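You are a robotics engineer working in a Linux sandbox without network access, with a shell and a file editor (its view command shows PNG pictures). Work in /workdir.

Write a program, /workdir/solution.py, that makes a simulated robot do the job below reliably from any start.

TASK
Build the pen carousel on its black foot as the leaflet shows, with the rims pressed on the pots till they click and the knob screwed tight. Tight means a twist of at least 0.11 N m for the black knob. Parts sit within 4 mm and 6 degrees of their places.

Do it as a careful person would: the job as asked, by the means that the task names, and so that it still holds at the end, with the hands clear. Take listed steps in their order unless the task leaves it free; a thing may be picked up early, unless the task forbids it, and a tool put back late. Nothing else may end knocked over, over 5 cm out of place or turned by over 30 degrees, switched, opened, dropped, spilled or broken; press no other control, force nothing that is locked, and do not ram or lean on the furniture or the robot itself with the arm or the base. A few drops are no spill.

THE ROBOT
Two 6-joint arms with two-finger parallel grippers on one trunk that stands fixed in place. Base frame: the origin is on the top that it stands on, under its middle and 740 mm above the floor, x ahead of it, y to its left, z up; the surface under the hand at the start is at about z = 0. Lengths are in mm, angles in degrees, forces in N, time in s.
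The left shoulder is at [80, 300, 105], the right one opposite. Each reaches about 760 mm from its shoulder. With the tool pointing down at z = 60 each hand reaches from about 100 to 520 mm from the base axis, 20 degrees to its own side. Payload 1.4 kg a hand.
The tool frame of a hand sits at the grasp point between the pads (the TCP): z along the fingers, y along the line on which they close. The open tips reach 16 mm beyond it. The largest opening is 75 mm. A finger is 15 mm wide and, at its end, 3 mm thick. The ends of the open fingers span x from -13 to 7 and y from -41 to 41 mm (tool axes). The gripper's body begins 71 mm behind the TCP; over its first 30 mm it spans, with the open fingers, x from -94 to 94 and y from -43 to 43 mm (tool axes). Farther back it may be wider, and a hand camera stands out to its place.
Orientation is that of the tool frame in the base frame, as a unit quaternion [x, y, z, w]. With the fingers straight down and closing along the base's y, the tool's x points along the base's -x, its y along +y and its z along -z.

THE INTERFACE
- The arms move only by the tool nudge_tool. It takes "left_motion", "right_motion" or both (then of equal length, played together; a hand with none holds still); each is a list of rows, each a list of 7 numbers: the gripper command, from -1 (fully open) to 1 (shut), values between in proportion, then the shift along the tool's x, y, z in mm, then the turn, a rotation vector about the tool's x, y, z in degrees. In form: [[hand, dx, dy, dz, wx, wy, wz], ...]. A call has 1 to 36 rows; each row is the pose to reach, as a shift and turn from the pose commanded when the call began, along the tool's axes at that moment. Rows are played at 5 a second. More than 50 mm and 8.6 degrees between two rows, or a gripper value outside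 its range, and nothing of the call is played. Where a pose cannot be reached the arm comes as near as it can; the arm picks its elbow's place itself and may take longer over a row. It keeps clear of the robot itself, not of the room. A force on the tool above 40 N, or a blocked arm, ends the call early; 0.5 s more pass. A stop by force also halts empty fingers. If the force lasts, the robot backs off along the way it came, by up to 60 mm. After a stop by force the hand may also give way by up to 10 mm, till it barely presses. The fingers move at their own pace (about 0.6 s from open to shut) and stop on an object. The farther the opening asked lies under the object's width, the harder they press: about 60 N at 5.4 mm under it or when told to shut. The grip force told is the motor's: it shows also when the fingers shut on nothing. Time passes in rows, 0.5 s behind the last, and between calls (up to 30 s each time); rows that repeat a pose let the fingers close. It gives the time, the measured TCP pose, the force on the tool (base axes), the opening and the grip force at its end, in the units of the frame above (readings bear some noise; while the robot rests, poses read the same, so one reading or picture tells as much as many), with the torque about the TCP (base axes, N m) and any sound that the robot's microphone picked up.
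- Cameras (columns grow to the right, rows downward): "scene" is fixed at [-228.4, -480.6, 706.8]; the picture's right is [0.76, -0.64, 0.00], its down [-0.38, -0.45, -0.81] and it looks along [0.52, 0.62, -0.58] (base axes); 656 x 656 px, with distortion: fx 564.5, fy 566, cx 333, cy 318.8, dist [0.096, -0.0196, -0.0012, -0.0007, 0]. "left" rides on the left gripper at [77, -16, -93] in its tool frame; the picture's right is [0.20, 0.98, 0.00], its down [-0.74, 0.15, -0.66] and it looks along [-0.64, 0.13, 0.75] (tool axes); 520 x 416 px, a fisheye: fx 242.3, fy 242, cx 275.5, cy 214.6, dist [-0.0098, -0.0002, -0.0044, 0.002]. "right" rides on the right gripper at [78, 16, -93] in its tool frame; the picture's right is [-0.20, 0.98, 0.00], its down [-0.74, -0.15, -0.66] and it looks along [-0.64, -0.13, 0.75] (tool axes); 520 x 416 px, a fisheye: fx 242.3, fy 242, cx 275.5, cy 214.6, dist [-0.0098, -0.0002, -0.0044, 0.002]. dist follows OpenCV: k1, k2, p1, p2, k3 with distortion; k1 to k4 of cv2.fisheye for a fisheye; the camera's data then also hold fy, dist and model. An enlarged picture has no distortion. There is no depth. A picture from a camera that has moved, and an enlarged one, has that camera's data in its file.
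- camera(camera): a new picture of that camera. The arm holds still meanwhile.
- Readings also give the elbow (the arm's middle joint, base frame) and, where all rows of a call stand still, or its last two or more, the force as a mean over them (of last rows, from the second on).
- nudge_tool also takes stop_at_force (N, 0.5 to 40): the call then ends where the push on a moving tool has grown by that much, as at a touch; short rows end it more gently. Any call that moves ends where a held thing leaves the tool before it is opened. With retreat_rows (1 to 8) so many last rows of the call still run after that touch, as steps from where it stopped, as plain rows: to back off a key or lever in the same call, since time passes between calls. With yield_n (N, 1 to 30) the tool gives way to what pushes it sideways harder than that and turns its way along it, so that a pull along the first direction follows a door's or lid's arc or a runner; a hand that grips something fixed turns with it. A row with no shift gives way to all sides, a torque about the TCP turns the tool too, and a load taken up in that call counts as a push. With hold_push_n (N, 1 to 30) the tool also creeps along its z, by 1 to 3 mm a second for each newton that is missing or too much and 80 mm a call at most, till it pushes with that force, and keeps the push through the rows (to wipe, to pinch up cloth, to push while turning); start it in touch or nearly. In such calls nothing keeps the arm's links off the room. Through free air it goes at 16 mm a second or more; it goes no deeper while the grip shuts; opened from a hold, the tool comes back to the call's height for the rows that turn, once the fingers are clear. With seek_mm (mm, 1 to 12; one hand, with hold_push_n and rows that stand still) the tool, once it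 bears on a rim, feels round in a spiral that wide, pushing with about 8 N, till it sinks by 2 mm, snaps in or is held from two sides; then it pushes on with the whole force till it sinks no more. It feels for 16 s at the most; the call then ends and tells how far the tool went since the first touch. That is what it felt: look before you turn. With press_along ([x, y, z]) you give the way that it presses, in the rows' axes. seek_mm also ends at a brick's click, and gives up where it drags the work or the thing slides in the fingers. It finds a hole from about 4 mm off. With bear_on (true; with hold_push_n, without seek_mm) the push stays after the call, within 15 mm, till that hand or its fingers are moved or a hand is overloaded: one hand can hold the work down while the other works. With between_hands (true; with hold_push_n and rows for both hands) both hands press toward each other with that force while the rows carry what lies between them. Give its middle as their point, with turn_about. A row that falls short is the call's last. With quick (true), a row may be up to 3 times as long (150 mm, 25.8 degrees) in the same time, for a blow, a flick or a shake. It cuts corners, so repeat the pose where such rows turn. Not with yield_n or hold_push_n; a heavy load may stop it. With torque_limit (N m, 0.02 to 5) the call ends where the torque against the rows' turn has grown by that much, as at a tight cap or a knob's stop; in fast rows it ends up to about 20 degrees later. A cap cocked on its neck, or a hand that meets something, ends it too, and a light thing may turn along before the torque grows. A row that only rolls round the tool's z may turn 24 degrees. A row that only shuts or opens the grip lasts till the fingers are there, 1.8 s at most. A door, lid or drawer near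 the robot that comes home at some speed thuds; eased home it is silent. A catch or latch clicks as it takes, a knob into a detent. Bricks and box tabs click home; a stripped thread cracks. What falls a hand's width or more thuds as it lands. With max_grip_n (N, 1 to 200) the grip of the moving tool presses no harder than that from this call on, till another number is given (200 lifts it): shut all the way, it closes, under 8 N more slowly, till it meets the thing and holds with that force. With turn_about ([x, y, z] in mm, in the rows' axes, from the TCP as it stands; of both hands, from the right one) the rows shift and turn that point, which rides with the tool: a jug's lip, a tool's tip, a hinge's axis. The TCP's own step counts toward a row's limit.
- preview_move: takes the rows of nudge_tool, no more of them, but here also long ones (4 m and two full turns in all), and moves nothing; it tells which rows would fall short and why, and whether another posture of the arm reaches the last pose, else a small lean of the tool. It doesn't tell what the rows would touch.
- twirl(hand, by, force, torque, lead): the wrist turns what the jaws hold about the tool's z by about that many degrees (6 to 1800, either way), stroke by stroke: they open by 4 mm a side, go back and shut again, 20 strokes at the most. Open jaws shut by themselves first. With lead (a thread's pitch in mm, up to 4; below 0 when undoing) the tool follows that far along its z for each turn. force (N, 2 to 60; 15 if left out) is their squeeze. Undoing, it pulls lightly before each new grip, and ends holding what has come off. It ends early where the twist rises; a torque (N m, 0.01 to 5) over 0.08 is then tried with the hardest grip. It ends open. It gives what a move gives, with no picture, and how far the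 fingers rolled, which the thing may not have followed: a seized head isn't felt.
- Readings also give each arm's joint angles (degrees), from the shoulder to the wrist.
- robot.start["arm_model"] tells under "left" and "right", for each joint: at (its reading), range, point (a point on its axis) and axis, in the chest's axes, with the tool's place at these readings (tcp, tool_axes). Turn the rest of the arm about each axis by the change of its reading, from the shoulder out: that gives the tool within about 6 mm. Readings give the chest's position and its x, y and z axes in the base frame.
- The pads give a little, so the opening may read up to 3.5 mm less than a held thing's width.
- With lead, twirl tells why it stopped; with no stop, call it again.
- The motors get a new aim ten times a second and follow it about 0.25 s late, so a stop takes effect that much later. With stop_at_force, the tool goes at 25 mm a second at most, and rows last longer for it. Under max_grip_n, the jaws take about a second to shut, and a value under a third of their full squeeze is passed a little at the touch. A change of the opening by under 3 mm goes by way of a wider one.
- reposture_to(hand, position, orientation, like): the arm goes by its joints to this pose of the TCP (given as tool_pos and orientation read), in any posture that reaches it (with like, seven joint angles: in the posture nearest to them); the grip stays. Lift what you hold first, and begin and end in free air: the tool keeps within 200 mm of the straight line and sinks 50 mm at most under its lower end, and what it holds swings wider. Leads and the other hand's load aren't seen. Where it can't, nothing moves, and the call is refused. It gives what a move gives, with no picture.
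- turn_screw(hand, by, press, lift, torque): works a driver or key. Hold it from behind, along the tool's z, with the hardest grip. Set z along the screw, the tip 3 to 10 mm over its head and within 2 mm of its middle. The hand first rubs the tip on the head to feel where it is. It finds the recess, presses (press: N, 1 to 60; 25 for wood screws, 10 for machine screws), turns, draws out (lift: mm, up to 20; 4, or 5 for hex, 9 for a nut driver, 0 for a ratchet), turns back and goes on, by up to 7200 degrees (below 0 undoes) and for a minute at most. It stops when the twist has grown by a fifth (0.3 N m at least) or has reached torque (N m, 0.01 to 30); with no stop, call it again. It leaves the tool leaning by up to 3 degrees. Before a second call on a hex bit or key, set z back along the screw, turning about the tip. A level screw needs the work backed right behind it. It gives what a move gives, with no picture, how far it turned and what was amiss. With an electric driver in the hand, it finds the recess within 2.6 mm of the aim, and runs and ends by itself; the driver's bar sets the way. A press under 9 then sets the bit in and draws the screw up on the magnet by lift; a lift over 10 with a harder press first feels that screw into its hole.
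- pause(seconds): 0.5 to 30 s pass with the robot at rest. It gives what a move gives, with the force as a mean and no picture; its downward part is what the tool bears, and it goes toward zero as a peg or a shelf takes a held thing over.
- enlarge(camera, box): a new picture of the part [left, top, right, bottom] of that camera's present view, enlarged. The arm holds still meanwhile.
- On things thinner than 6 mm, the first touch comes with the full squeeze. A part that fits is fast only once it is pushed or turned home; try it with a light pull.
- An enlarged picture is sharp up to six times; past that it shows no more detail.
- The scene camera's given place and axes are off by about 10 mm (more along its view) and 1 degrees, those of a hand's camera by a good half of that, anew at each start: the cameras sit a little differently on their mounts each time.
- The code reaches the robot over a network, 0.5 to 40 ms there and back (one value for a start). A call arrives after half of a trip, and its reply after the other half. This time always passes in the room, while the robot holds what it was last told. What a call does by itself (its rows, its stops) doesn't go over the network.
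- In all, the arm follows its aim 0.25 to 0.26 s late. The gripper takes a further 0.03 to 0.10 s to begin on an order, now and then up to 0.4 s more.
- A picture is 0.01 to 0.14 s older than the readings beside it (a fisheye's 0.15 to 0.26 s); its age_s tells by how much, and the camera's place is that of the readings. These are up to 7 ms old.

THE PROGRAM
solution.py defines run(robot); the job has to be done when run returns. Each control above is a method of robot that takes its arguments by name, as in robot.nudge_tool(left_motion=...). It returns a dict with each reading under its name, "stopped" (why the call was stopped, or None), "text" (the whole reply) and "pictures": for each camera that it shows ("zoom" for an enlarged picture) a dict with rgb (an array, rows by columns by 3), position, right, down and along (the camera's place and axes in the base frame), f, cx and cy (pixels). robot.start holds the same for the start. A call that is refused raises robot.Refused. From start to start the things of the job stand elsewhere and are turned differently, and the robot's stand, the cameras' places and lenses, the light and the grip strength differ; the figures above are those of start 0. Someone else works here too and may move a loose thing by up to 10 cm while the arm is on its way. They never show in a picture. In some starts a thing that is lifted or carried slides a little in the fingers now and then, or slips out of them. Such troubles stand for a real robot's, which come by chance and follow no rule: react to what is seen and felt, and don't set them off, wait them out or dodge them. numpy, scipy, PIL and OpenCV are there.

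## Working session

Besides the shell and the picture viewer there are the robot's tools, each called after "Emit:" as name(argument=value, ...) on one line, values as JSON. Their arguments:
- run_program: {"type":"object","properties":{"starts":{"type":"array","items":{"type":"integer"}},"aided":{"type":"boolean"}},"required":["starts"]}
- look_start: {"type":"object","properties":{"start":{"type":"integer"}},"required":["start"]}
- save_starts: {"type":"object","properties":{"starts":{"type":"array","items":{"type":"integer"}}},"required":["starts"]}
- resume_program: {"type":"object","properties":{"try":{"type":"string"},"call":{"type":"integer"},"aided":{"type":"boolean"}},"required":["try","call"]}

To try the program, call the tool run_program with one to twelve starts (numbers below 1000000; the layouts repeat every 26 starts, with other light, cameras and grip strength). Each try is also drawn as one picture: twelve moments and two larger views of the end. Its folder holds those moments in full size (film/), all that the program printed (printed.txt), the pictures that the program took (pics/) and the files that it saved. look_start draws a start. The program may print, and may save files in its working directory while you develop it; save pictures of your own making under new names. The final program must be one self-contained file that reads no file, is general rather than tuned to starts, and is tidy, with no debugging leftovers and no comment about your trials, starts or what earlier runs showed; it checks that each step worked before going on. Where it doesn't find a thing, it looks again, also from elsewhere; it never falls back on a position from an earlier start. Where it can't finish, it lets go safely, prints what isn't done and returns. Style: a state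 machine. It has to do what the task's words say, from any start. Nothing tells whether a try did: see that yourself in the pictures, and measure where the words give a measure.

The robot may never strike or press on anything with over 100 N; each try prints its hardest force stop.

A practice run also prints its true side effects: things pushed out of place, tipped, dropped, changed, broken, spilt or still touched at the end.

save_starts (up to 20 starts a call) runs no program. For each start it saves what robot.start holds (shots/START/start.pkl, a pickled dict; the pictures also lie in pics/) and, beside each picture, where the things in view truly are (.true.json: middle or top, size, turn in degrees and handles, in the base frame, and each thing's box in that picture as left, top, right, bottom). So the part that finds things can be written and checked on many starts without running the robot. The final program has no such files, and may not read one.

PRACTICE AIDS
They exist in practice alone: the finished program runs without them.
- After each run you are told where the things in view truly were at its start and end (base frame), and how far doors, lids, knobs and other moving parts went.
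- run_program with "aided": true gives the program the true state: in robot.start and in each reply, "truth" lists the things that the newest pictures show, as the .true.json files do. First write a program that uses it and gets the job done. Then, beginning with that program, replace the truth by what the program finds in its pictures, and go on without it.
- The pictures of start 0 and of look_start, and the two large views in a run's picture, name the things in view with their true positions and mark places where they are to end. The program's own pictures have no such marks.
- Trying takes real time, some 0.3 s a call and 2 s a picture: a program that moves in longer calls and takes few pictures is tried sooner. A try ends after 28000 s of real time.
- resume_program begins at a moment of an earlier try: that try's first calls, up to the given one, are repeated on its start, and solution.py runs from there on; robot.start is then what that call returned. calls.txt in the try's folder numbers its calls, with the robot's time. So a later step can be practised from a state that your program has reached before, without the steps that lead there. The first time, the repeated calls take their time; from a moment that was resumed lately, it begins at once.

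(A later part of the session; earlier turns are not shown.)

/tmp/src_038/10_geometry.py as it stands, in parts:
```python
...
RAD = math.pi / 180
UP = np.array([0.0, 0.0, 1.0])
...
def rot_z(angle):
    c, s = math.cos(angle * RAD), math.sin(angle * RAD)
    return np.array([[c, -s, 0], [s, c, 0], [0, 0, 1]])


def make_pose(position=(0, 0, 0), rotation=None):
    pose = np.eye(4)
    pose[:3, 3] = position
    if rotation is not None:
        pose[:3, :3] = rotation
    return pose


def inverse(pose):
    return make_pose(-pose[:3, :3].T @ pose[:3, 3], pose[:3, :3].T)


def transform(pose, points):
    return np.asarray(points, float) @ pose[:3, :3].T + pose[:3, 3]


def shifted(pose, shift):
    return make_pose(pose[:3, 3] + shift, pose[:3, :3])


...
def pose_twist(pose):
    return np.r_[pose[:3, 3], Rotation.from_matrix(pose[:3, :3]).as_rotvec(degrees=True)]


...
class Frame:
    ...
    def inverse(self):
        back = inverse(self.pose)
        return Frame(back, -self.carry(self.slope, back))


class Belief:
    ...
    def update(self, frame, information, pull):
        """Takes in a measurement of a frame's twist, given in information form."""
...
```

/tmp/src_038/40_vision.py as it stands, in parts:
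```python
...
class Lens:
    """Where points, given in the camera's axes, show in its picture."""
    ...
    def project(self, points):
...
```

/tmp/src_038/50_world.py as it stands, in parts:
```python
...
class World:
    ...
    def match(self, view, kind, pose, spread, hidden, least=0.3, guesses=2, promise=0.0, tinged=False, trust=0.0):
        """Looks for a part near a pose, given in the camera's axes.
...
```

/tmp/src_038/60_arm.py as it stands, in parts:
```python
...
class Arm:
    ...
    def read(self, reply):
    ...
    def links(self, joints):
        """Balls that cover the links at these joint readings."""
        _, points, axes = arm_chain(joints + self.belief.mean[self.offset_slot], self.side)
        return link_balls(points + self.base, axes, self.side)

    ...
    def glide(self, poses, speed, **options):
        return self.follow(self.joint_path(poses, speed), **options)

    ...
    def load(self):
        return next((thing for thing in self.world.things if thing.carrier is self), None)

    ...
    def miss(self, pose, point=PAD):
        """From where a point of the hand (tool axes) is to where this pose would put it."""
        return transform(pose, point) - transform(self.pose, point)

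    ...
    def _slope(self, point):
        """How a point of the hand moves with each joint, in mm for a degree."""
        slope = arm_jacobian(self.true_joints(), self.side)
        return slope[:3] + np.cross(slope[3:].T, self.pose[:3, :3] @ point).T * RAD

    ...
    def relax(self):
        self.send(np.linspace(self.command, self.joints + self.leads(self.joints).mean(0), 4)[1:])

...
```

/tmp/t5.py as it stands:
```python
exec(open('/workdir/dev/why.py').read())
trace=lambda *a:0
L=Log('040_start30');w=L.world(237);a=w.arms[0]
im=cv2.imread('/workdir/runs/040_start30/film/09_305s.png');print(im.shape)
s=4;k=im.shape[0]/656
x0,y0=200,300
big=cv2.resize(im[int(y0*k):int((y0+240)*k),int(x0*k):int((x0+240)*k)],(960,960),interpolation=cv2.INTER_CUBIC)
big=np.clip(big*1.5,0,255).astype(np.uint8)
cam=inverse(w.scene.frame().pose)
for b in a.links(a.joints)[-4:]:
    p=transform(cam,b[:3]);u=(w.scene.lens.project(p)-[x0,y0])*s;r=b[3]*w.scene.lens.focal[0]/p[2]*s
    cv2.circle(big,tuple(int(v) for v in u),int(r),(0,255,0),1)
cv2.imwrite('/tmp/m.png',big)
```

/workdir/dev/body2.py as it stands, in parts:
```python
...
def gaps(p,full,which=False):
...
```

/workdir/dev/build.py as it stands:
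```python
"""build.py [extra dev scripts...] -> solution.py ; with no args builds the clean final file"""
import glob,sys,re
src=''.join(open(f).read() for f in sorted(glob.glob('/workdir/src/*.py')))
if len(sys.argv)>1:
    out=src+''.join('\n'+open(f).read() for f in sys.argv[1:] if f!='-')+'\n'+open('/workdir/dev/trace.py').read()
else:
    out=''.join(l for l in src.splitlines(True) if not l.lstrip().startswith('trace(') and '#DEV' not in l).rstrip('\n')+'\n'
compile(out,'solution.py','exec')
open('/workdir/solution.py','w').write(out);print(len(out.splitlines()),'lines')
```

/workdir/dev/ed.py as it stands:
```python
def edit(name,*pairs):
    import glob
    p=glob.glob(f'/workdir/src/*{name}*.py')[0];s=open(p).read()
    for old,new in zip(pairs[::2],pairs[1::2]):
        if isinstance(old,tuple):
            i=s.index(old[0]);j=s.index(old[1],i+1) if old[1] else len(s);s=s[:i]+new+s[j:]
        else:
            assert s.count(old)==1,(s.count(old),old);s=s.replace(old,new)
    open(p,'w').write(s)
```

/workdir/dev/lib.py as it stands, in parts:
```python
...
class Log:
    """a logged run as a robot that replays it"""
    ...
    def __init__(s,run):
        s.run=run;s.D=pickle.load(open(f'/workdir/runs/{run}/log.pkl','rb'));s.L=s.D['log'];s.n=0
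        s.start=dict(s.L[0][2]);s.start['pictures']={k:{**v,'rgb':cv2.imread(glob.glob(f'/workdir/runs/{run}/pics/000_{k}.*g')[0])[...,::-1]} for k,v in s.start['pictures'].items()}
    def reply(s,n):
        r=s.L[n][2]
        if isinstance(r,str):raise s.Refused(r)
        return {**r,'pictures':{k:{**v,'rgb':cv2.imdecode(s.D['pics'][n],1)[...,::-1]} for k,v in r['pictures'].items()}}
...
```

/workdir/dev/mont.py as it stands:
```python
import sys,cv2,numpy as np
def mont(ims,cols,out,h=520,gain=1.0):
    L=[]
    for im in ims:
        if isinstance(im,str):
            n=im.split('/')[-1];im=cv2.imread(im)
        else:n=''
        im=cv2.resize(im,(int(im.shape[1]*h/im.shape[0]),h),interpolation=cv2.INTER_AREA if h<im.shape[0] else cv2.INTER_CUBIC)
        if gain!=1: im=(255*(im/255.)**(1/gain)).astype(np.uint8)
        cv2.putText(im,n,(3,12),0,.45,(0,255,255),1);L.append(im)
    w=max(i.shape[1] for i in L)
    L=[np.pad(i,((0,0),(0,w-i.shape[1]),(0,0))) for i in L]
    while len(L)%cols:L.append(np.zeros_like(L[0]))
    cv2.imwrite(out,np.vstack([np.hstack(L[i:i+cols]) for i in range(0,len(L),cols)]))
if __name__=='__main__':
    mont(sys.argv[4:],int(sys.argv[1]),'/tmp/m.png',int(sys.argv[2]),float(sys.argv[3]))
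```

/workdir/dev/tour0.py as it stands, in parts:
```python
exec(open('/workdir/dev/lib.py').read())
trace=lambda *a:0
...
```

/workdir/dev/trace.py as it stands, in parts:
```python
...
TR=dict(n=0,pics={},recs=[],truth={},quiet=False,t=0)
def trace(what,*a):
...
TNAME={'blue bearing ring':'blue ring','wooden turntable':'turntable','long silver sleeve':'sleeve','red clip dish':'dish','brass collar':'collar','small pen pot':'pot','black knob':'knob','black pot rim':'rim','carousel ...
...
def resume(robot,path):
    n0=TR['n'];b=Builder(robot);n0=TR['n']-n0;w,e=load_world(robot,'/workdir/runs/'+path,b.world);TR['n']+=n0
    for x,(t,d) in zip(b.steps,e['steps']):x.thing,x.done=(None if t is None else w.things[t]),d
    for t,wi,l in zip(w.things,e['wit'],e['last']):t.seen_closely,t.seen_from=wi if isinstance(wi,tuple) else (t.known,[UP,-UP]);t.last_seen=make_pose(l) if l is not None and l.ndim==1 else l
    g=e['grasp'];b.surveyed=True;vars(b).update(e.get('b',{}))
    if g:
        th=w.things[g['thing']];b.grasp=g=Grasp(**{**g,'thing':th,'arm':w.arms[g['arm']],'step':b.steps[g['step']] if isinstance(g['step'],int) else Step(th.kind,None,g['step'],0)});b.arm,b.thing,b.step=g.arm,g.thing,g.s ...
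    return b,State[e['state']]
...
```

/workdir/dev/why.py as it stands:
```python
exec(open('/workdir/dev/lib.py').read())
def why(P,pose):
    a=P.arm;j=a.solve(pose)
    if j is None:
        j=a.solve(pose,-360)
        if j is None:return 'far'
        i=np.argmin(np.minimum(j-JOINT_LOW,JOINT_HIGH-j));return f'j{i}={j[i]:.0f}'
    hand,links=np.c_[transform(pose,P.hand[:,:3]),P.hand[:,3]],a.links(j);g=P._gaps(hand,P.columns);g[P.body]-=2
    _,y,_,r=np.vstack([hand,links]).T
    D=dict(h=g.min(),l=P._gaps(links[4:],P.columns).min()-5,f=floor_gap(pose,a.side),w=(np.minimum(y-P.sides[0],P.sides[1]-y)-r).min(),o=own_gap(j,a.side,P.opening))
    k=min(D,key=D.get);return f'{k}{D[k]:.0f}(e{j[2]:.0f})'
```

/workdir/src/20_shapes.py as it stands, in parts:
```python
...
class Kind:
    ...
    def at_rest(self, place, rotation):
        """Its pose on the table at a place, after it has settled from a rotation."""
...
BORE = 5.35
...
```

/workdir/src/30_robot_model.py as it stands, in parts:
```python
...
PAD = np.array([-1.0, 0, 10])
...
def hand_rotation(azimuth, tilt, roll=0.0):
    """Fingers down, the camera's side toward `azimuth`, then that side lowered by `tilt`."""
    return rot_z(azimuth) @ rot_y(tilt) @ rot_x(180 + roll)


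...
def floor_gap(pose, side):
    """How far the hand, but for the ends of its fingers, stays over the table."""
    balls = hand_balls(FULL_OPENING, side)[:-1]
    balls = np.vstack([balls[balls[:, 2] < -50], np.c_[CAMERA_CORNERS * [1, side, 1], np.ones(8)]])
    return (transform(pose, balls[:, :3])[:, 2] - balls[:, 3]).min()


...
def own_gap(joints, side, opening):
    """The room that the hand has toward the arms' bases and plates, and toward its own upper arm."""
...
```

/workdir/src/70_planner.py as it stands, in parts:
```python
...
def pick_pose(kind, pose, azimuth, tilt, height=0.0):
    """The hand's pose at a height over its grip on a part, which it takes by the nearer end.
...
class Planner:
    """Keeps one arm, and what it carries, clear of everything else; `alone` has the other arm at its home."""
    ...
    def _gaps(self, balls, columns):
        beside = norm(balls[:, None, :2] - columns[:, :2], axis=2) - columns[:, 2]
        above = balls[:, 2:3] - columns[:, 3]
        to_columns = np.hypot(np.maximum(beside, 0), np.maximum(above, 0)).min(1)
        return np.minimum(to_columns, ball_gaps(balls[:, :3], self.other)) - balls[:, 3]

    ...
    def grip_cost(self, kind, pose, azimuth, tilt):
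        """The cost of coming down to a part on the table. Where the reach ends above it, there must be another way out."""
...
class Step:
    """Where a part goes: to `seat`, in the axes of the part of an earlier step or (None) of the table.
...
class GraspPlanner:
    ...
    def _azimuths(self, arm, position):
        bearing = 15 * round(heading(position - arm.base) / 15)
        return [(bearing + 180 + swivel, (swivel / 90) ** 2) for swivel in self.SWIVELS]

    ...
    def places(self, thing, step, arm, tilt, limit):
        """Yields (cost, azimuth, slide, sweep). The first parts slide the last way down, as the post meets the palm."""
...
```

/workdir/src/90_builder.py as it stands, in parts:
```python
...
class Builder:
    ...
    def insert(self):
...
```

View /tmp/m.png

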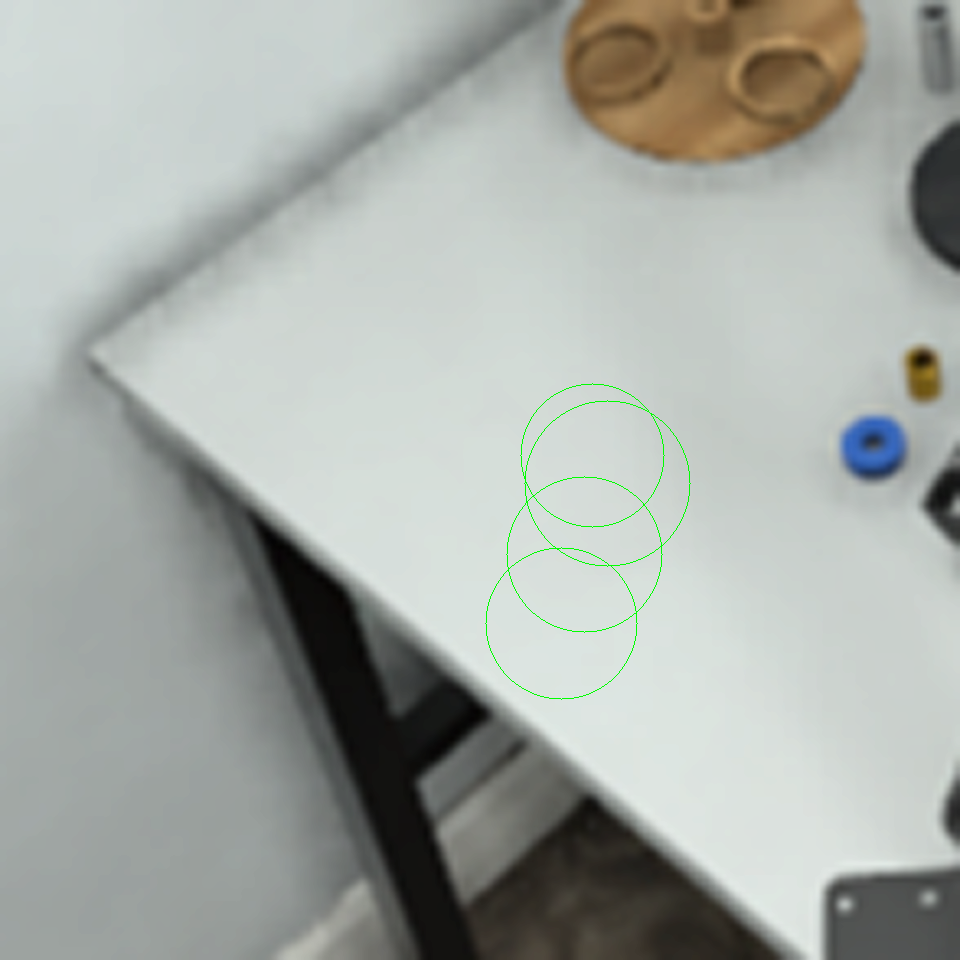

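```bash
cd /workdir && sed -i "s/L.world(237)/L.world(299)/; s#film/09_305s.png#pics/334_scene.png#" /tmp/t5.py && python3 /tmp/t5.py
```

```text
(656, 656, 3)
```

View /tmp/m.png

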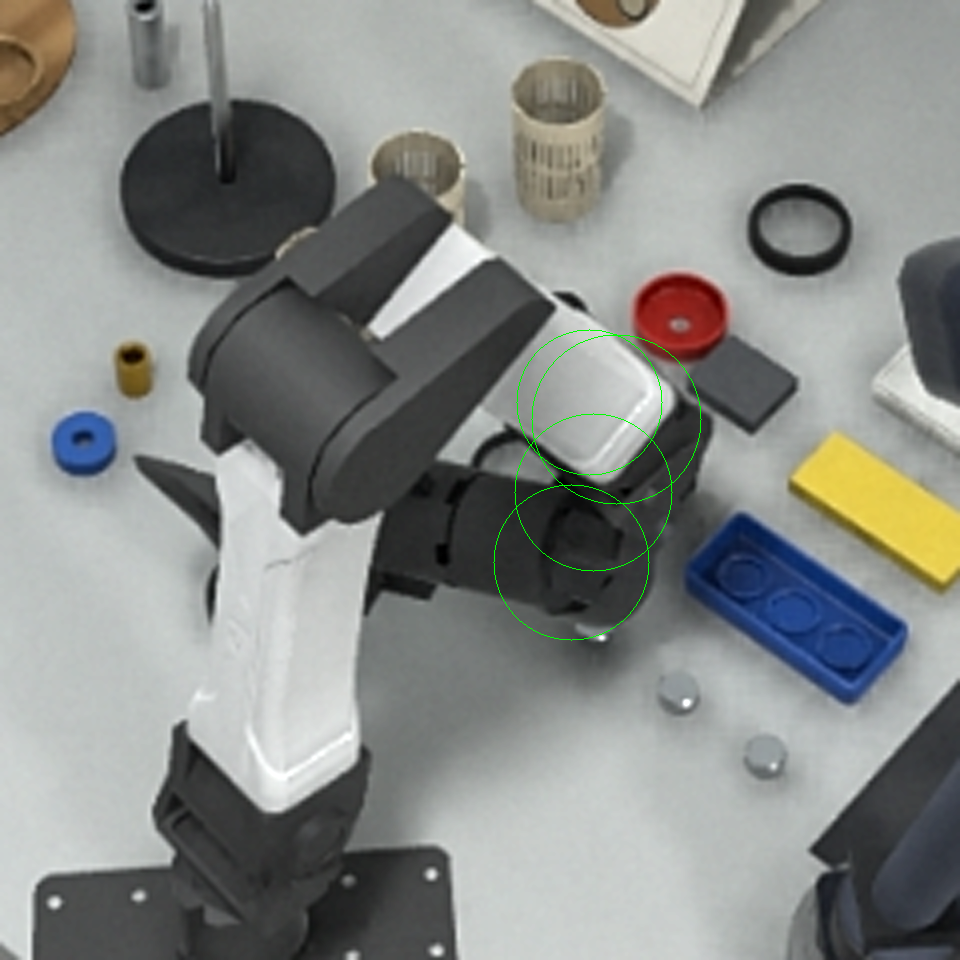

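```bash
cd /workdir && python3 - <<'EOF'
import sys; sys.path.insert(0,'/workdir/dev')
from ed import edit
edit('70_planner',
"""        gap = min(gaps.min(), self._gaps(links[4:], self.columns).min() - 5, 2 * floor, wall,
                  own_gap(joints, self.arm.side, self.opening))
""","""        gap = min(gaps.min(), self._gaps(links[4:], self.columns).min() - 5, 2 * floor, wall,
                  (links[:, 2] - links[:, 3]).min() - self.CLUTTER, own_gap(joints, self.arm.side, self.opening))
""",
"[(54, -62), (51, -65), (46, -70), (40, -76), (-42, 74), (-33, 83)]","[(tilt, tilt - 115) for tilt in (53, 50, 45, 40, 33)]",
("            lift, places = 0.0, []","            for cost, azimuth, spot, pose in sorted(places"),
"""            flips, places = (grasp.tilt, grasp.new_tilt) in self.FLIPS, []
            lift = Planner.CLUTTER + 3 - floor_gap(pick_pose(kind, make_pose(), 0, grasp.new_tilt), grasp.arm.side)
            for rank, spot in enumerate(spots):
                for azimuth, cost in self._azimuths(grasp.arm, spot):
                    pose = kind.at_rest(spot, hand_rotation(azimuth, grasp.new_tilt) @ held)
                    ahead = flips * rot_z(azimuth) @ [TOPPLE * kind.radius, 0, lift]
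                    cost += rank / 8 + ahead[2] / 10 + planner.grip_cost(kind, shifted(pose, ahead), azimuth, grasp.new_tilt)
                    places.append((grasp.cost + cost, azimuth, spot + ahead - flips * kind.radius / 2 * UP, pose))
""",
"step=Step(kind, None, spot + drop * UP, 0))","step=Step(kind, None, spot, 0))",
"SKEW = 15.0\n","SKEW = 15.0\nTOPPLE = 1.5\n",
"- np.minimum(inside, 30) / 30","- np.minimum(inside, 30) / 15",
"so it is turned well past that and let go as low as the hand gets.","so it is turned well past that, let go as low as the hand gets,\n        and topples toward the hand.")
edit('builder',"1.4 * thing.kind.radius","TOPPLE * thing.kind.radius")
EOF
sed -n '/#155 .*PLAN TUMBLE/,/#206 .*PLAN TUMBLE/p' runs/040_start41/trace.txt | grep -E "dish|STATE" | cut -c1-130 | head -60
```

```text
  #155 t=216 PLAN TUMBLE dish [284.44 -48.87   7.47] 180 -> [257.55  -8.05  46.64] right 51 225 120 -65 12.4
#155 t=216 STATE APPROACH
      [157] right dish seen 0.69 sup 0.95 col 1.60 sur 4.5 tw [-0.8  0.8  1.4  0.1  0.1  0.1] 
      [158] scene+ dish seen 0.50 sup 0.91 col 1.51 sur 0.2 tw [-0.1 -0.1 -0.  -0.  -0.  -0. ] 
      [161] right dish seen 1.00 sup 0.69 col 1.13 sur 3.1 tw [ 0.2  1.   0.7 -0.1  0.1  0.1] 
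  #162 t=230 flip dish right 1 180 59
  #162 t=230 flip dish right -1 0 44
#162 t=230 STATE GRIP
      [164] right+ dish seen 1.00 sup 0.48 col 0.84 sur 0.6 tw [ 0.  -0.4 -0.5  0.2  0.2 -0. ] MISS
      [165] right+ dish seen 1.00 sup 0.48 col 0.85 sur 0.6 tw [ 0.  -0.4 -0.5  0.   0.2 -0. ] MISS
      [165] right+ dish seen 1.00 sup 0.49 col 0.85 sur 0.0 tw [-0.  -0.3 -0.5  0.1  0.3 -0. ] MISS
Setback: the dish isn't between the fingers
#165 t=232 STATE RECOVER
#167 t=238 STATE PLAN
  #169 t=238 found dish [283.62 -49.93   6.51] 1 78
      [169] right+ dish seen 1.00 sup 0.76 col 0.89 sur 0.8 tw [-0.3 -0.2  0.3  0.2 -0.3 -0. ] 
  #170 t=238 flip dish right 1 0 42
  #170 t=238 flip dish right -1 180 67
  #171 t=238 flip dish scene 1 0 61
  #171 t=238 flip dish scene -1 180 83
      [172] right+ dish seen 0.95 sup 0.66 col 0.94 sur 2.0 tw [ 2.9 -2.8  0.8  0.2 -0.  -0.1] 
      [173] scene+ dish seen 0.46 sup 0.84 col 0.86 sur 0.3 tw [ 0.7  0.  -0.   0.   0.  -0. ] 
  #173 t=238 PLAN TUMBLE dish [284.36 -49.78   7.48] 180 -> [257.22  -8.91  46.64] right 51 225 120 -65 12.4
#173 t=238 STATE APPROACH
      [175] right dish seen 0.79 sup 0.90 col 0.98 sur 1.9 tw [ 0.4  0.4  0.1 -0.   0.2  0. ] 
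      [176] scene+ dish seen 0.48 sup 0.88 col 0.92 sur 0.3 tw [-0.1 -0.1  0.  -0.  -0.  -0. ] 
      [179] right dish seen 1.00 sup 0.67 col 0.50 sur 0.8 tw [ 0.1  0.3  0.5  0.1 -0.   0. ] MISS
      [180] right+ dish seen 1.00 sup 0.61 col 0.52 sur 1.8 tw [ 0.3 -0.3 -0.4  0.  -0.1 -0. ] MISS
      [180] right+ dish seen 1.00 sup 0.61 col 0.50 sur 0.1 tw [ 1.  -0.8  0.2 -0.  -0.3  0. ] MISS
Setback: the dish is no longer where it was
#180 t=248 STATE RECOVER
#182 t=253 STATE PLAN
  #184 t=253 found dish [283.14 -51.56   6.77] 1 82
      [184] right+ dish seen 1.00 sup 0.82 col 0.88 sur 1.1 tw [-0.5 -0.4  0.4  0.2 -0.3 -0. ] 
  #185 t=253 flip dish right 1 0 51
  #185 t=253 flip dish right -1 180 75
  #186 t=253 flip dish scene 1 0 59
  #186 t=253 flip dish scene -1 180 81
      [187] right+ dish seen 1.00 sup 0.74 col 0.92 sur 2.1 tw [ 3.1 -3.1  0.7  0.2 -0.1 -0. ] 
      [188] scene+ dish seen 0.38 sup 0.83 col 0.75 sur 0.2 tw [-0.2 -0.4  0.  -0.  -0.  -0. ] 
  #188 t=253 PLAN TUMBLE dish [283.75 -50.65   7.47] 180 -> [256.82  -9.65  46.64] right 51 225 120 -65 12.4
#188 t=253 STATE APPROACH
      [190] right dish seen 0.78 sup 0.93 col 1.60 sur 0.9 tw [ 0.1  0.   0.2 -0.   0.2 -0. ] 
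      [191] scene+ dish seen 0.50 sup 0.85 col 1.47 sur 0.4 tw [-0.1 -0.1  0.1 -0.   0.  -0. ] 
      [194] right dish seen 1.00 sup 0.68 col 1.11 sur 0.8 tw [-0.   0.1  0.5 -0.   0.1  0. ] 
  #195 t=262 flip dish right 1 180 60
  #195 t=262 flip dish right -1 0 50
#195 t=262 STATE GRIP
      [197] right+ dish seen 1.00 sup 0.48 col 0.91 sur 1.1 tw [ 0.4 -0.7 -0.2 -0.   0.1 -0.1] MISS
      [198] right+ dish seen 1.00 sup 0.50 col 0.90 sur 1.3 tw [ 0.4 -0.6 -0.1  0.2  0.1 -0. ] MISS
      [198] right+ dish seen 1.00 sup 0.50 col 0.89 sur 0.1 tw [ 0.9 -1.  -0.1  0.4  0.2 -0. ] MISS
Setback: the dish isn't between the fingers
#198 t=265 STATE RECOVER
#200 t=270 STATE PLAN
  #202 t=270 found dish [285.39 -50.15   6.34] 179 78
      [202] right+ dish seen 1.00 sup 0.84 col 0.94 sur 0.3 tw [ 0.2 -0.2  0.3 -0.   0.1 -0. ] 
  #203 t=270 flip dish right 1 180 68
  #203 t=270 flip dish right -1 0 45
  #204 t=270 flip dish scene 1 180 84
  #204 t=270 flip dish scene -1 0 61
```

```bash
cd /workdir && python3 dev/ov.py 040_start41 3 380 164:dish 180:dish 172:dish
```

```text
(no output)
```

View /tmp/m.png

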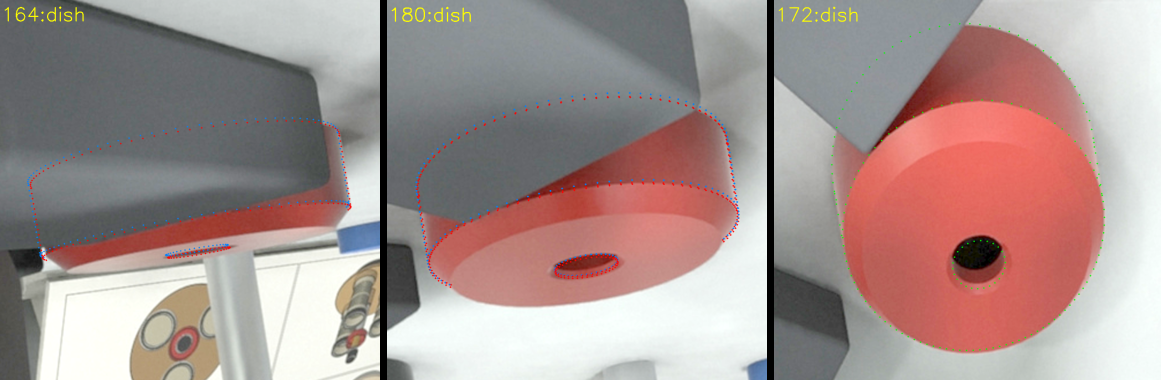

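```bash
cd /workdir && cat > /tmp/t6.py <<'EOF'
exec(open('/workdir/dev/lib.py').read())
L=Log('040_start41');ims=[]
for n in (164,180,172):
    r=[r for r in L.D['recs'] if r['n']==n and r['kind']=='dish'][-1];p=next(iter(L.reply(n)['pictures'].values()));im=p['rgb'][...,::-1].copy();lens=Lens(p)
    a=np.linspace(0,6.28,60)
    for rad,c in((22,(0,255,0)),(23,(255,0,0))):
        for u in lens.project(transform(r['pose'],np.c_[rad*np.cos(a),rad*np.sin(a),0*a])):cv2.circle(im,tuple(int(round(v)) for v in u),1,c,-1)
    ims.append(cv2.resize(im,(500,500)))
cv2.imwrite('/tmp/m.png',np.hstack(ims))
EOF
python3 /tmp/t6.py
```

```text
(no output)
```

View /tmp/m.png

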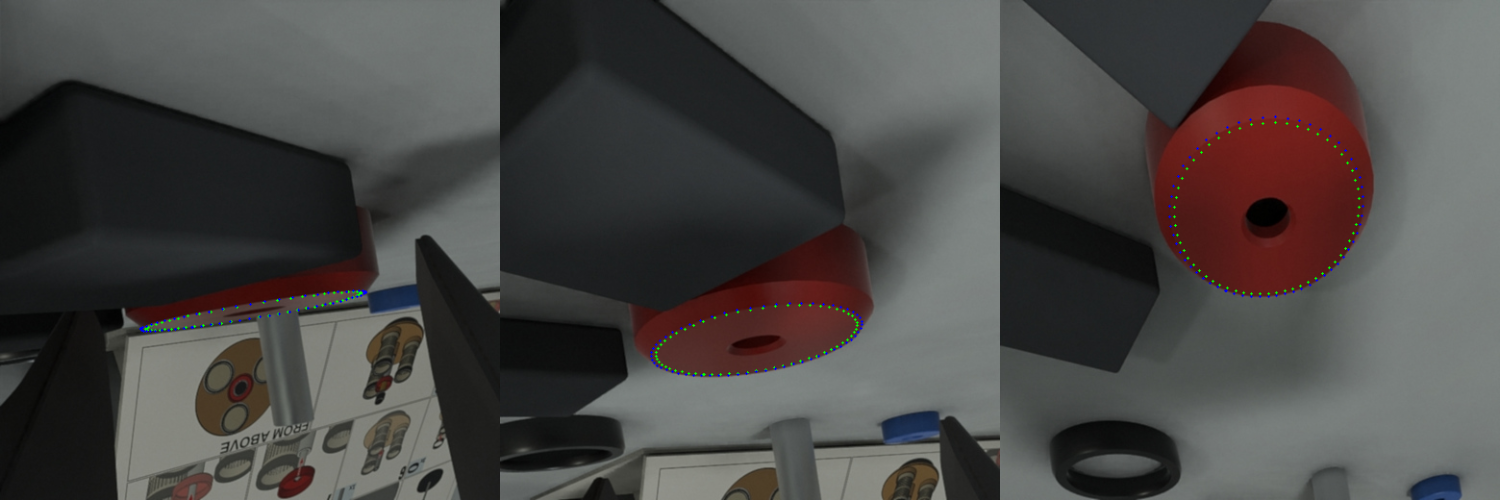

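```bash
cd /workdir && python3 - <<'EOF'
import sys; sys.path.insert(0,'/workdir/dev')
from ed import edit
edit('20_shapes',"(BORE, 0), (22, 0), (26, 3)","(BORE, 0), (23, 0), (26, 3)","(26, 3), (BORE, 0)],","(26, 3), (23, 0), (BORE, 0)],")
EOF
cat > /tmp/t7.py <<'EOF'
import pickle,glob,re,numpy as np,sys
for run in sorted(glob.glob('/workdir/runs/02[456]_start*')):
    try:L=pickle.load(open(run+'/log.pkl','rb'))['log']
    except Exception:continue
    st={}
    cur=''
    for l in open(run+'/trace.txt'):
        m=re.match(r'\s*#(\d+) t=\d+ PLAN (\w+)',l)
        if m:cur=m[2]
        m=re.match(r'#(\d+) t=\d+ STATE (\w+)',l)
        if m:st[int(m[1])]=cur+':'+m[2]
    last=None;out=[]
    for n,(k,kw,r) in enumerate(L):
        if isinstance(r,str) or not r.get('pictures'):continue
        for x in r.get('truth') or []:
            if x['name']=='carousel foot' or (x['name']=='wooden turntable' and x['centre'][2]==47):
                c=np.array(x['centre'][:2])
                if last is not None and 0<np.abs(c-last).max()<20:out.append(f"{st[max(k for k in st if k<=n)]}{(c-last).astype(int).tolist()}".replace(' ',''))
                if last is None or np.abs(c-last).max()<20:last=c
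                break
    if last is not None:print(run[-11:],last,*out[:14])
EOF
python3 /tmp/t7.py | cut -c1-330
```

```text
024_start26 [300. 220.]
024_start27 [300. 120.]
024_start30 [509. 297.]
024_start33 [300. 120.]
024_start34 [300. 120.]
024_start37 [300. 220.]
025_start10 [509. 297.]
025_start26 [299. 220.] knob:RELEASE[-1,0]
025_start27 [299. 120.] knob:RELEASE[-1,0]
025_start28 [299. 121.] knob:RELEASE[-1,1]
025_start29 [299. 220.] knob:RELEASE[-1,0]
025_start32 [300. 121.] knob:RELEASE[0,1]
025_start36 [509. 297.]
025_start37 [299. 220.] knob:INSERT[-1,0]
025_start38 [507. 298.] pot:APPROACH[1,0] pot:INSERT[-1,0] pot:APPROACH[1,0] pot:INSERT[-1,0] rim:INSERT[1,0] rim:APPROACH[-1,0] knob:RELEASE[-2,1]
/025_start4 [509. 297.] rim:INSERT[1,0] sleeve:APPROACH[-1,0]
```

```bash
cd /workdir && for s in 62 41 20; do echo == $s; grep -E "turned|step |STATE (TIGHTEN|RELEASE)" runs/038_start$s/trace.txt | tail -24 | sed 's/  */ /g' | cut -c1-110; done
```

```text
== 62
 #603 t=1009 turned 1648.7934007269519 True [-0.07 -0.89 1.09] [ 0.02 -0.02 -0.01]
 #609 t=1025 turned 1748.5597354857125 True [-0.17 -1.35 0.64] [-0.03 0.01 0.01]
 #615 t=1040 turned 1848.4540520920314 True [-0.18 -1.84 0.3 ] [ 0. -0.05 0.01]
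 #621 t=1056 turned 1948.2640945061112 True [-0.01 -1.7 -0.33] [-0.06 0.04 -0.02]
 #627 t=1071 turned 2048.1257945696934 True [-0.22 -1.47 -0.35] [-0.01 0.09 0.03]
 #633 t=1086 turned 2148.546646630772 True [ 0.05 -1.23 -0.38] [ 0. -0.01 0.05]
 #640 t=1097 turned 2248.456374840367 False [ 0.42 -0.79 -0.5 ] [-0.03 0.05 0.01]
#645 t=1102 STATE TIGHTEN
 #646 t=1104 step 2 0.08 [0.04 0.02 0.11] [-0.3 -0.4 -0.1]
 #647 t=1106 step 4 0.08 [0.02 0.05 0.15] [ 1. 0.9 -0.1]
 #648 t=1108 step 6 0.12 [-0.04 0.08 0.19] [ 1.8 -1. 1.1]
 #649 t=1110 step 8 0.05 [0.11 0.14 0.15] [ 0.6 -0.3 0.8]
 #650 t=1111 step 10 0.12 [0.23 0. 0.17] [-0.1 -1.8 1.1]
 #651 t=1113 step 12 0.06 [0.15 0.06 0.19] [ 0. -0.9 -0.4]
 #652 t=1115 step 14 0.09 [0.13 0.04 0.18] [ 0.6 -0.6 0.6]
 #653 t=1116 step 16 0.07 [0.18 0.08 0.19] [ 0.5 0.5 -0.5]
 #654 t=1118 step 18 0.09 [0.37 0.09 0.2 ] [ 1. -1.2 0.9]
 #655 t=1120 step 20 0.11 [0.35 0.09 0.26] [ 1.8 -1.9 2.4]
 #656 t=1122 step 22 0.24 [0.3 0.01 0.35] [ 0.4 -0.6 -0.1]
 #657 t=1123 step 24 0.23 [ 0.31 -0.05 0.27] [-1. -1.4 -0.8]
 #658 t=1125 step 26 0.29 [ 0.23 -0.06 0.33] [-1.9 -1.1 -0.4]
 #659 t=1127 step 28 0.31 [ 0.25 -0.05 0.3 ] [-1.9 -0.2 0.3]
 #660 t=1129 step 30 0.36 [ 0.16 -0.02 0.42] [-0.8 -2.4 1. ]
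#662 t=1130 STATE RELEASE
== 41
 #635 t=1006 turned 1477.2254438059904 True [-0.17 -0.31 1.45] [0.01 0.02 0.03]
 #641 t=1019 turned 1557.3021226683777 True [ 0.15 -0.03 1.62] [-0.02 0.11 -0.03]
 #647 t=1033 turned 1637.1691063537796 True [-0.11 -0.19 1.24] [-0.03 0.08 -0.01]
 #653 t=1046 turned 1716.8659675883723 True [ 0. -0.21 0.88] [-0.04 0.11 0.01]
 #660 t=1061 turned 1796.8572329111662 True [-0.08 -0.01 0.68] [-0.01 0.07 -0.01]
 #666 t=1075 turned 1876.9182776197333 True [0.06 0.42 0.51] [-0.03 0.05 0.01]
 #673 t=1091 turned 1956.9817765744529 True [-0.03 -0.19 0.45] [-0.01 0.09 0.04]
 #679 t=1103 turned 2036.8381579022368 True [0.08 0.13 0.06] [-0.07 0.1 0.01]
 #685 t=1116 turned 2116.504592729286 True [-0.16 0.33 -0.31] [-0.03 0.1 0.03]
 #691 t=1131 turned 2196.592241327835 True [-0.36 0.51 -0.39] [0.02 0.04 0.1 ]
 #698 t=1141 turned 2276.53659788356 False [ 0.7 -0.12 -0.71] [ 0.03 -0.01 0.03]
#704 t=1148 STATE TIGHTEN
 #705 t=1150 step 2 0.21 [-0.06 0.05 0.21] [ 0.5 -1. 0.3]
 #706 t=1151 step 4 0.19 [ 0.09 -0.09 0.08] [-0.6 -1.4 0.9]
 #707 t=1153 step 6 0.14 [0.15 0.11 0.19] [-0.2 -0.3 0.1]
 #708 t=1155 step 8 0.03 [ 0.24 -0.01 0.22] [ 0.2 -1. 0.3]
 #709 t=1157 step 10 0.03 [ 0.32 -0.11 0.12] [-2.2 -2.3 1.1]
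 #710 t=1158 step 12 0.06 [ 0.22 -0.08 0.18] [-0.7 -0.5 2.2]
 #711 t=1160 step 14 0.15 [ 0.24 -0.03 0.24] [ 0. -1. 1.2]
 #712 t=1162 step 16 0.25 [ 0.31 -0.08 0.36] [-1.5 -2.8 0.1]
 #713 t=1164 step 18 0.23 [ 0.31 -0.18 0.27] [-1.8 -2.2 -0.5]
 #714 t=1165 step 20 0.31 [ 0.19 -0.23 0.3 ] [-2.7 -0.7 1.9]
 #715 t=1167 step 22 0.39 [ 0.06 -0.13 0.32] [-1.6 0.1 0.6]
#717 t=1168 STATE RELEASE
== 20
 #541 t=828 turned 1449.2294492687065 True [ 0. -0.34 1.07] [-0.06 0.05 0.01]
 #547 t=843 turned 1549.2620747292842 True [-0.15 -1.04 0.66] [-0.06 0.1 -0.01]
 #553 t=860 turned 1649.5343409302852 True [-0.23 0.03 0.3 ] [ 0.02 -0.02 0.02]
 #559 t=876 turned 1749.6040765768103 True [-0.31 -0.8 0.09] [-0.01 0. 0.03]
 #565 t=891 turned 1849.6409031165554 True [-0.41 0.07 -0.34] [-0.01 0.04 0.01]
 #571 t=907 turned 1949.4277288364608 True [-0.39 0.12 -0.5 ] [-0.01 0.05 0.01]
 #578 t=922 turned 2049.3468392966124 True [-0.53 -0.72 -0.58] [-0.04 0.07 0.01]
 #584 t=938 turned 2149.537903679503 True [-1.11 0.31 -1.3 ] [0.01 0.02 0.07]
 #591 t=949 turned 2249.6446687062225 False [ 0.29 -0.42 -0.59] [ 0.05 0.01 -0.01]
#596 t=954 STATE TIGHTEN
 #597 t=956 step 2 0.09 [ 0.03 -0.02 0.03] [0.9 0.1 0.9]
 #598 t=958 step 4 0.13 [-0.07 -0.17 0.08] [-0.7 -0.4 0.4]
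 #599 t=959 step 6 0.11 [0.19 0.3 0.15] [-0.4 -0.3 -0.1]
 #600 t=961 step 8 0.05 [0.19 0.26 0.08] [ 0.4 -1.6 0.6]
 #601 t=963 step 10 0.07 [0.25 0.29 0.12] [ 2.6 -1.4 1.1]
 #602 t=964 step 12 0.09 [0.22 0.11 0.11] [-0.4 -0.7 0.5]
 #603 t=966 step 14 0.1 [0.25 0.24 0.19] [ 0.1 -1.2 1. ]
 #604 t=968 step 16 0.12 [0.29 0.11 0.12] [ 0.8 -1.5 1.7]
 #605 t=970 step 18 0.09 [0.04 0.05 0.04] [1.6 0.4 1.2]
 #606 t=971 step 20 0.1 [0.27 0.18 0.18] [ 0.5 -1.1 0.7]
 #607 t=973 step 22 0.18 [0.31 0.22 0.25] [-0.4 -2.2 -0.2]
 #608 t=975 step 24 0.31 [0.3 0.2 0.36] [ 0.4 -1.6 1.5]
 #609 t=976 step 26 0.41 [0.18 0.13 0.45] [ 0.2 -2.5 -0.4]
#611 t=978 STATE RELEASE
```

```bash
cd /workdir && for r in runs/025_start* runs/024_start* runs/03[0-6]_start62; do if grep -q "STATE TIGHTEN" $r/trace.txt; then echo == $r; grep -B3 -m1 "STATE TIGHTEN" $r/trace.txt | grep truth | sed 's/  */ /g' | cut -c1-48 | tr '\n' '|'; echo; sed -n '/STATE TIGHTEN/,$p' $r/trace.txt | grep " step " | awk '{printf "%s ",$5}'; sed -n '/STATE TIGHTEN/,$p' $r/trace.txt | grep -E "truth (knob|foot)" | tail -2 | sed 's/  */ /g' | cut -c1-48| tr '\n' '|'; echo; fi; done; ls runs/038_start62/pics | tail -3; cat runs/038_start62/printed.txt | tail -3 | cut -c1-300
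```

```text
== runs/025_start26
 truth knob 300 220 173 tilt 0 yaw 130 z 160 186| truth foot 300 220 84 tilt 0 yaw -90 z 0 168 er|
0.02 0.07 0.1 0.07 0.06 0.02 0.01 0.02 0.06 0.04 0.04 -0.03 0.11 0.11 0.05 0.04 0.07 0.06 -0.03 -0.01 0.07 -0.05 -0.01 -0.05 0.02 -0.0 0.05 0.04 0.04 -0.01 0.0 0.08 0.06 0.11 0.08 0.05 0.04 0.04 0.0 0.01 -0.03 0.04 0.1 0.07 0.02 0.06 0.09 0.02 0.02 0.09 0.17 0.21 0.17 0.16 0.16 0.19 0.25 0.25 0.27 0.54 0.61  truth foot 300 220 84 tilt 0 yaw -92 z 0 168 er| truth knob 300 220 172 tilt 0 yaw -77 z 160 185|
== runs/025_start27
 truth knob 300 120 172 tilt 0 yaw 134 z 160 185| truth foot 300 120 84 tilt 0 yaw -90 z 0 168 er|
0.12 0.07 0.13 0.12 0.1 0.05 0.07 0.11 0.09 0.1 0.25 0.34 0.41  truth foot 299 120 84 tilt 0 yaw -91 z 0 168 er| truth knob 299 120 172 tilt 0 yaw 115 z 160 185|
== runs/025_start28
 truth knob 300 120 172 tilt 0 yaw -75 z 160 185| truth foot 300 120 84 tilt 0 yaw -90 z 0 168 er|
0.12 0.19 0.09 0.13 0.17 0.13 0.2 0.13 0.33 0.41  truth foot 300 121 84 tilt 0 yaw -91 z 0 168 er| truth knob 300 121 172 tilt 0 yaw -91 z 160 185|
== runs/025_start29
 truth knob 300 220 172 tilt 0 yaw 166 z 160 185| truth foot 300 220 84 tilt 0 yaw -90 z 0 168 er|
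0.18 0.15 0.16 0.18 0.18 0.18 0.21 0.15 0.25 0.49 0.4  truth foot 299 220 84 tilt 0 yaw -93 z 0 168 er| truth knob 299 220 172 tilt 0 yaw 148 z 160 185|
== runs/025_start32
 truth knob 300 120 172 tilt 0 yaw 148 z 160 185| truth foot 300 120 84 tilt 0 yaw -90 z 0 168 er|
0.06 0.1 -0.02 0.05 0.03 -0.02 0.17 0.11 0.19 0.22 0.19 0.2 0.41 0.47  truth foot 300 120 84 tilt 0 yaw -91 z 0 168 er| truth knob 300 120 172 tilt 0 yaw 128 z 160 185|
== runs/025_start37
 truth knob 300 220 172 tilt 0 yaw 162 z 160 185| truth foot 300 220 84 tilt 0 yaw -90 z 0 168 er|
0.12 0.19 0.17 0.19 0.19 0.22 0.23 0.22 0.22 0.29 0.43 0.49  truth foot 299 220 84 tilt 0 yaw -92 z 0 168 er| truth knob 299 220 172 tilt 0 yaw 142 z 160 185|
== runs/025_start38
 truth knob 509 297 172 tilt 0 yaw -74 z 160 185| truth foot 509 297 84 tilt 0 yaw -135 z 0 168 e|
0.05 0.11 0.07 0.04 0.06 0.13 0.1 0.12 0.09 0.23 0.32 0.3  truth foot 507 298 84 tilt 0 yaw -139 z 0 168 e| truth knob 507 298 172 tilt 0 yaw -94 z 160 185|
== runs/025_start4
 truth knob 509 297 172 tilt 0 yaw 142 z 160 185| truth foot 509 297 84 tilt 0 yaw -135 z 0 168 e|
0.1 0.15 0.13 0.12 0.17 0.15 0.27 0.31 0.35  truth foot 509 297 84 tilt 0 yaw -135 z 0 168 e| truth knob 509 297 172 tilt 0 yaw 132 z 160 185|
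732_zoom.png
733_zoom.json
733_zoom.png
      [677] scene+ knob seen 1.00 sup 0.68 col 1.60 sur 1.2 tw [-0.1 -0.3  0.  -0.   0.3  0. ] 
real 2195 cpu 134 calls 677 t 1139.1
```

```bash
cd /workdir && head -50 dev/x4.py dev/x5.py dev/x8.py dev/x9.py | cut -c1-170 | head -90; for s in 20 21 22 23 24 25 41 62; do grep -E "STATE TIGHTEN|PLAN knob" runs/038_start$s/trace.txt | tail -2 | tr '\n' ' ' | sed 's/  */ /g'; echo; done
```

```text
==> dev/x4.py <==
def run(robot):
    self,s=resume(robot,'015_start0/ck448.pkl');arm,w,thing=self.arm,self.world,self.thing
    for a in w.arms:a.read(robot.start)
    arm.synchronise();arm.shut(25)
    thing.may_have_slid(1);w.track(arm.camera.close_up(thing.corners(),15),thing);w.track_all(arm.camera.wide(),thing)
    P0=arm.pose;c=thing.position;print('off',c-self.seat())
    def about(t):return make_pose(c,rot_z(-t))@make_pose(-c)@P0
    for t in np.arange(2,70,2):
        ok=arm.glide([about(t)],20,free=False);res=pose_twist(about(t)@inverse(arm.pose))[3:]
        r=robot.pause(seconds=0.6);arm._take(r);robot.camera(camera='left')
        T={TNAME.get(x['name']):x for x in TR['truth']}
        print('step',t,'res',res,'strain',arm.command-arm.joints-arm.leads(arm.joints).mean(0),'T',arm.torque,'F',arm.force,'w',arm.opening,'knob',T['knob']['yaw'],'foot'
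        if 'crack' in w.heard or abs(T.get('foot',{}).get('yaw',-90)+90)>8:break

==> dev/x5.py <==
def run(robot):
    b=Builder(robot);b.start();w=b.world;rng=np.random.default_rng(2);out=[]
    for op in(75,36):
      for a in w.arms:a.set_opening(op);a.synchronise()
      n=len(out)
      while len(out)<n+300:
        a=w.arms[int(rng.random()<.5)]
        end=np.r_[70,rng.uniform(190,330),rng.uniform(10,75)];az=heading(end+[50,0,0]-a.base)+180+rng.uniform(-125,125);tilt=rng.uniform(-25,50)
        d=rot_z(rng.choice([0,0,-45,-80]))@rot_y(-rng.choice([0,0,0,60]))@[1,0,0]
        poses=[hand_pose(end+d*s,az,tilt) for s in np.linspace(120,0,31)];J=[]
        for p in poses:
            j=arm_joints(shifted(p,-a.base),a.side)
            if j is None or (j<JOINT_LOW+2).any() or (j>JOINT_HIGH-2).any():
                if J:break
                continue
            J.append(j)
        if len(J)<16:continue
        J=list(np.linspace(a.command,J[0],3)[1:-1])+J
        try:r=robot.preview_move(**{a.name+'_motion':a._rows(J)})['text']
        except robot.Refused as e:r='REF '+str(e)
        out.append((a.side,np.array(J),r,op))
    pickle.dump((out,[a.joints for a in w.arms]),open('probe.pkl','wb'))

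==> dev/x8.py <==
def run(robot):
    b,_=resume(robot,'026_start62/ck87.pkl');w=b.world;a=w.arms[0];a.asked_opening=35;col=w.all(COLLAR)[0]
    print([ (j['range']) for j in pickle.load(open('/workdir/shots/10/start.pkl','rb'))['arm_model']['left']['joints']] if 0 else '')
    a.travel(stance_pose(a,[6,630,110,-6,53,0]));w.track_all(a.camera.wide())
    a.travel(stance_pose(a,[6,675,75,-6,53,0]))
    def rep(j):
        pose=shifted(arm_chain(j,a.side)[0],a.base)
        r=a._take(robot.reposture_to(hand=a.name,position=pose[:3,3].tolist(),orientation=Rotation.from_matrix(pose[:3,:3]).as_quat().tolist(),like=np.insert(j,2,0).tolis
    c0=a.command.copy();print('c0',c0)
    for k,ds in((1,(0,-.7,-1.4,-2.1,-2.8,-1.4,0,.7,1.4,2.1,2.8,1.4,0)),(2,(-.7,-1.4,-2.1,-2.8,0,.7,1.4,2.1,0))):
      for d in ds:
        c=c0.copy();c[k]+=d;r=rep(c);print('J',k,d,r['t'],a.joints[1:4]-c0[1:4],pose_stance(a,a.pose)[[1,2,4]],end=' ')
        a.send([a.command]*4);print('still',a.joints[1:4]-c0[1:4],pose_stance(a,a.pose)[[2]])

==> dev/x9.py <==
def run(robot):
    b,_=resume(robot,'026_start62/ck87.pkl');w=b.world;a=w.arms[0];a.asked_opening=35;ims=[]
    P=Planner(w,a,75,w.layout())
    for az,ti in((140,55),(185,55),(230,55),(140,0),(230,0)):
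        c=max((min(P.check(stance_pose(a,st))[0],30)-.01*st[0],st) for be in range(-60,30,10) for d in range(200,600,50) for h in(130,170,210) for st in[[be,d,h,wrap(az-1
        print(c)
        try:a.travel(stance_pose(a,c[1]))
        except Setback as e:print(e);continue
        w.track_all(a.camera.wide())
        v=w.scene.close_up(transform(a.pose,box_corners((50,110),(-45,15),(-130,-70))));im=np.clip((v.image/255)**.5*300,0,255).astype(np.uint8)[...,::-1].copy()
        ims.append((im,v.lens.__dict__,inverse(w.scene.frame().pose)@a.pose))
    pickle.dump(ims,open('cam.pkl','wb'))
 #426 t=568 PLAN knob [362.41 190.57] -> [515.17 295.04 159.92] left 35 165 180 0 None 0.0 1.5 #596 t=954 STATE TIGHTEN 
 #469 t=619 PLAN knob [348.29 200.44] -> [513.49 302.01 159.77] left 35 165 180 0 None 0.0 1.3 #634 t=1006 STATE TIGHTEN 
 #429 t=730 PLAN knob [202.65 19.45] -> [302.91 218.81 159.5 ] left 35 120 165 0 None 0.0 1.1 #592 t=1102 STATE TIGHTEN 
 #384 t=551 PLAN knob [542.31 173.19] -> [505.45 307.59 159.89] left 35 180 180 0 None 0.1 1.4 #559 t=944 STATE TIGHTEN 
 #416 t=597 PLAN knob [209.16 17.85] -> [303.75 126.83 159.48] left 30 135 150 0 None 0.1 1.1 #582 t=986 STATE TIGHTEN 
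 #526 t=718 PLAN knob [384.49 458.6 ] -> [506.43 310.92 159.67] left 35 210 180 0 None 0.0 1.4 #689 t=1091 STATE TIGHTEN 
 #506 t=733 PLAN knob [232.83 41.27] -> [258.69 215.53 159.4 ] left 35 120 150 0 None 0.0 2.4 #704 t=1148 STATE TIGHTEN 
 #487 t=724 PLAN knob [514.07 86.11] -> [521.34 304.88 159.85] left 40 150 180 0 None 0.2 1.8 #645 t=1102 STATE TIGHTEN 
```

```bash
cd /workdir && cat > dev/x11.py <<'EOF'
PUSH=0
def run(robot):
    self,s=resume(robot,'038_start62/ck645.pkl');arm,w,thing=self.arm,self.world,self.thing
    start,axis=arm.pose,thing.position
    def rep(tag):
        robot.camera(camera='left');T={TNAME.get(x['name']):x for x in TR['truth']}
        if 'foot' not in T:robot.camera(camera='right');T.update({TNAME.get(x['name']):x for x in TR['truth']})
        print('X',tag,'T',arm.torque,'F',arm.force,'knob',T['knob']['yaw'],T['knob']['centre'],'foot',T.get('foot',{}).get('yaw'),w.heard)
    rep('start')
    if PUSH:
        arm.lead=arm.lead+(-PUSH*UP)@arm._slope(PAD)/RAD/1000/arm.STIFFNESS;arm.relax();rep('pushed')
    for turn in np.arange(2,50,2):
        pose=make_pose(axis,rot_z(-turn))@shifted(start,-axis);arm.glide([pose],20,free=False)
        tw=-pose_twist(pose@inverse(arm.pose))[5]*arm.TWIST_PER_DEGREE
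        rep((int(turn),round(float(tw),2),arm.miss(pose).round(1).tolist()))
        if tw>.7:break
EOF
python3 dev/build.py dev/x11.py
```

```text
2657 lines
```

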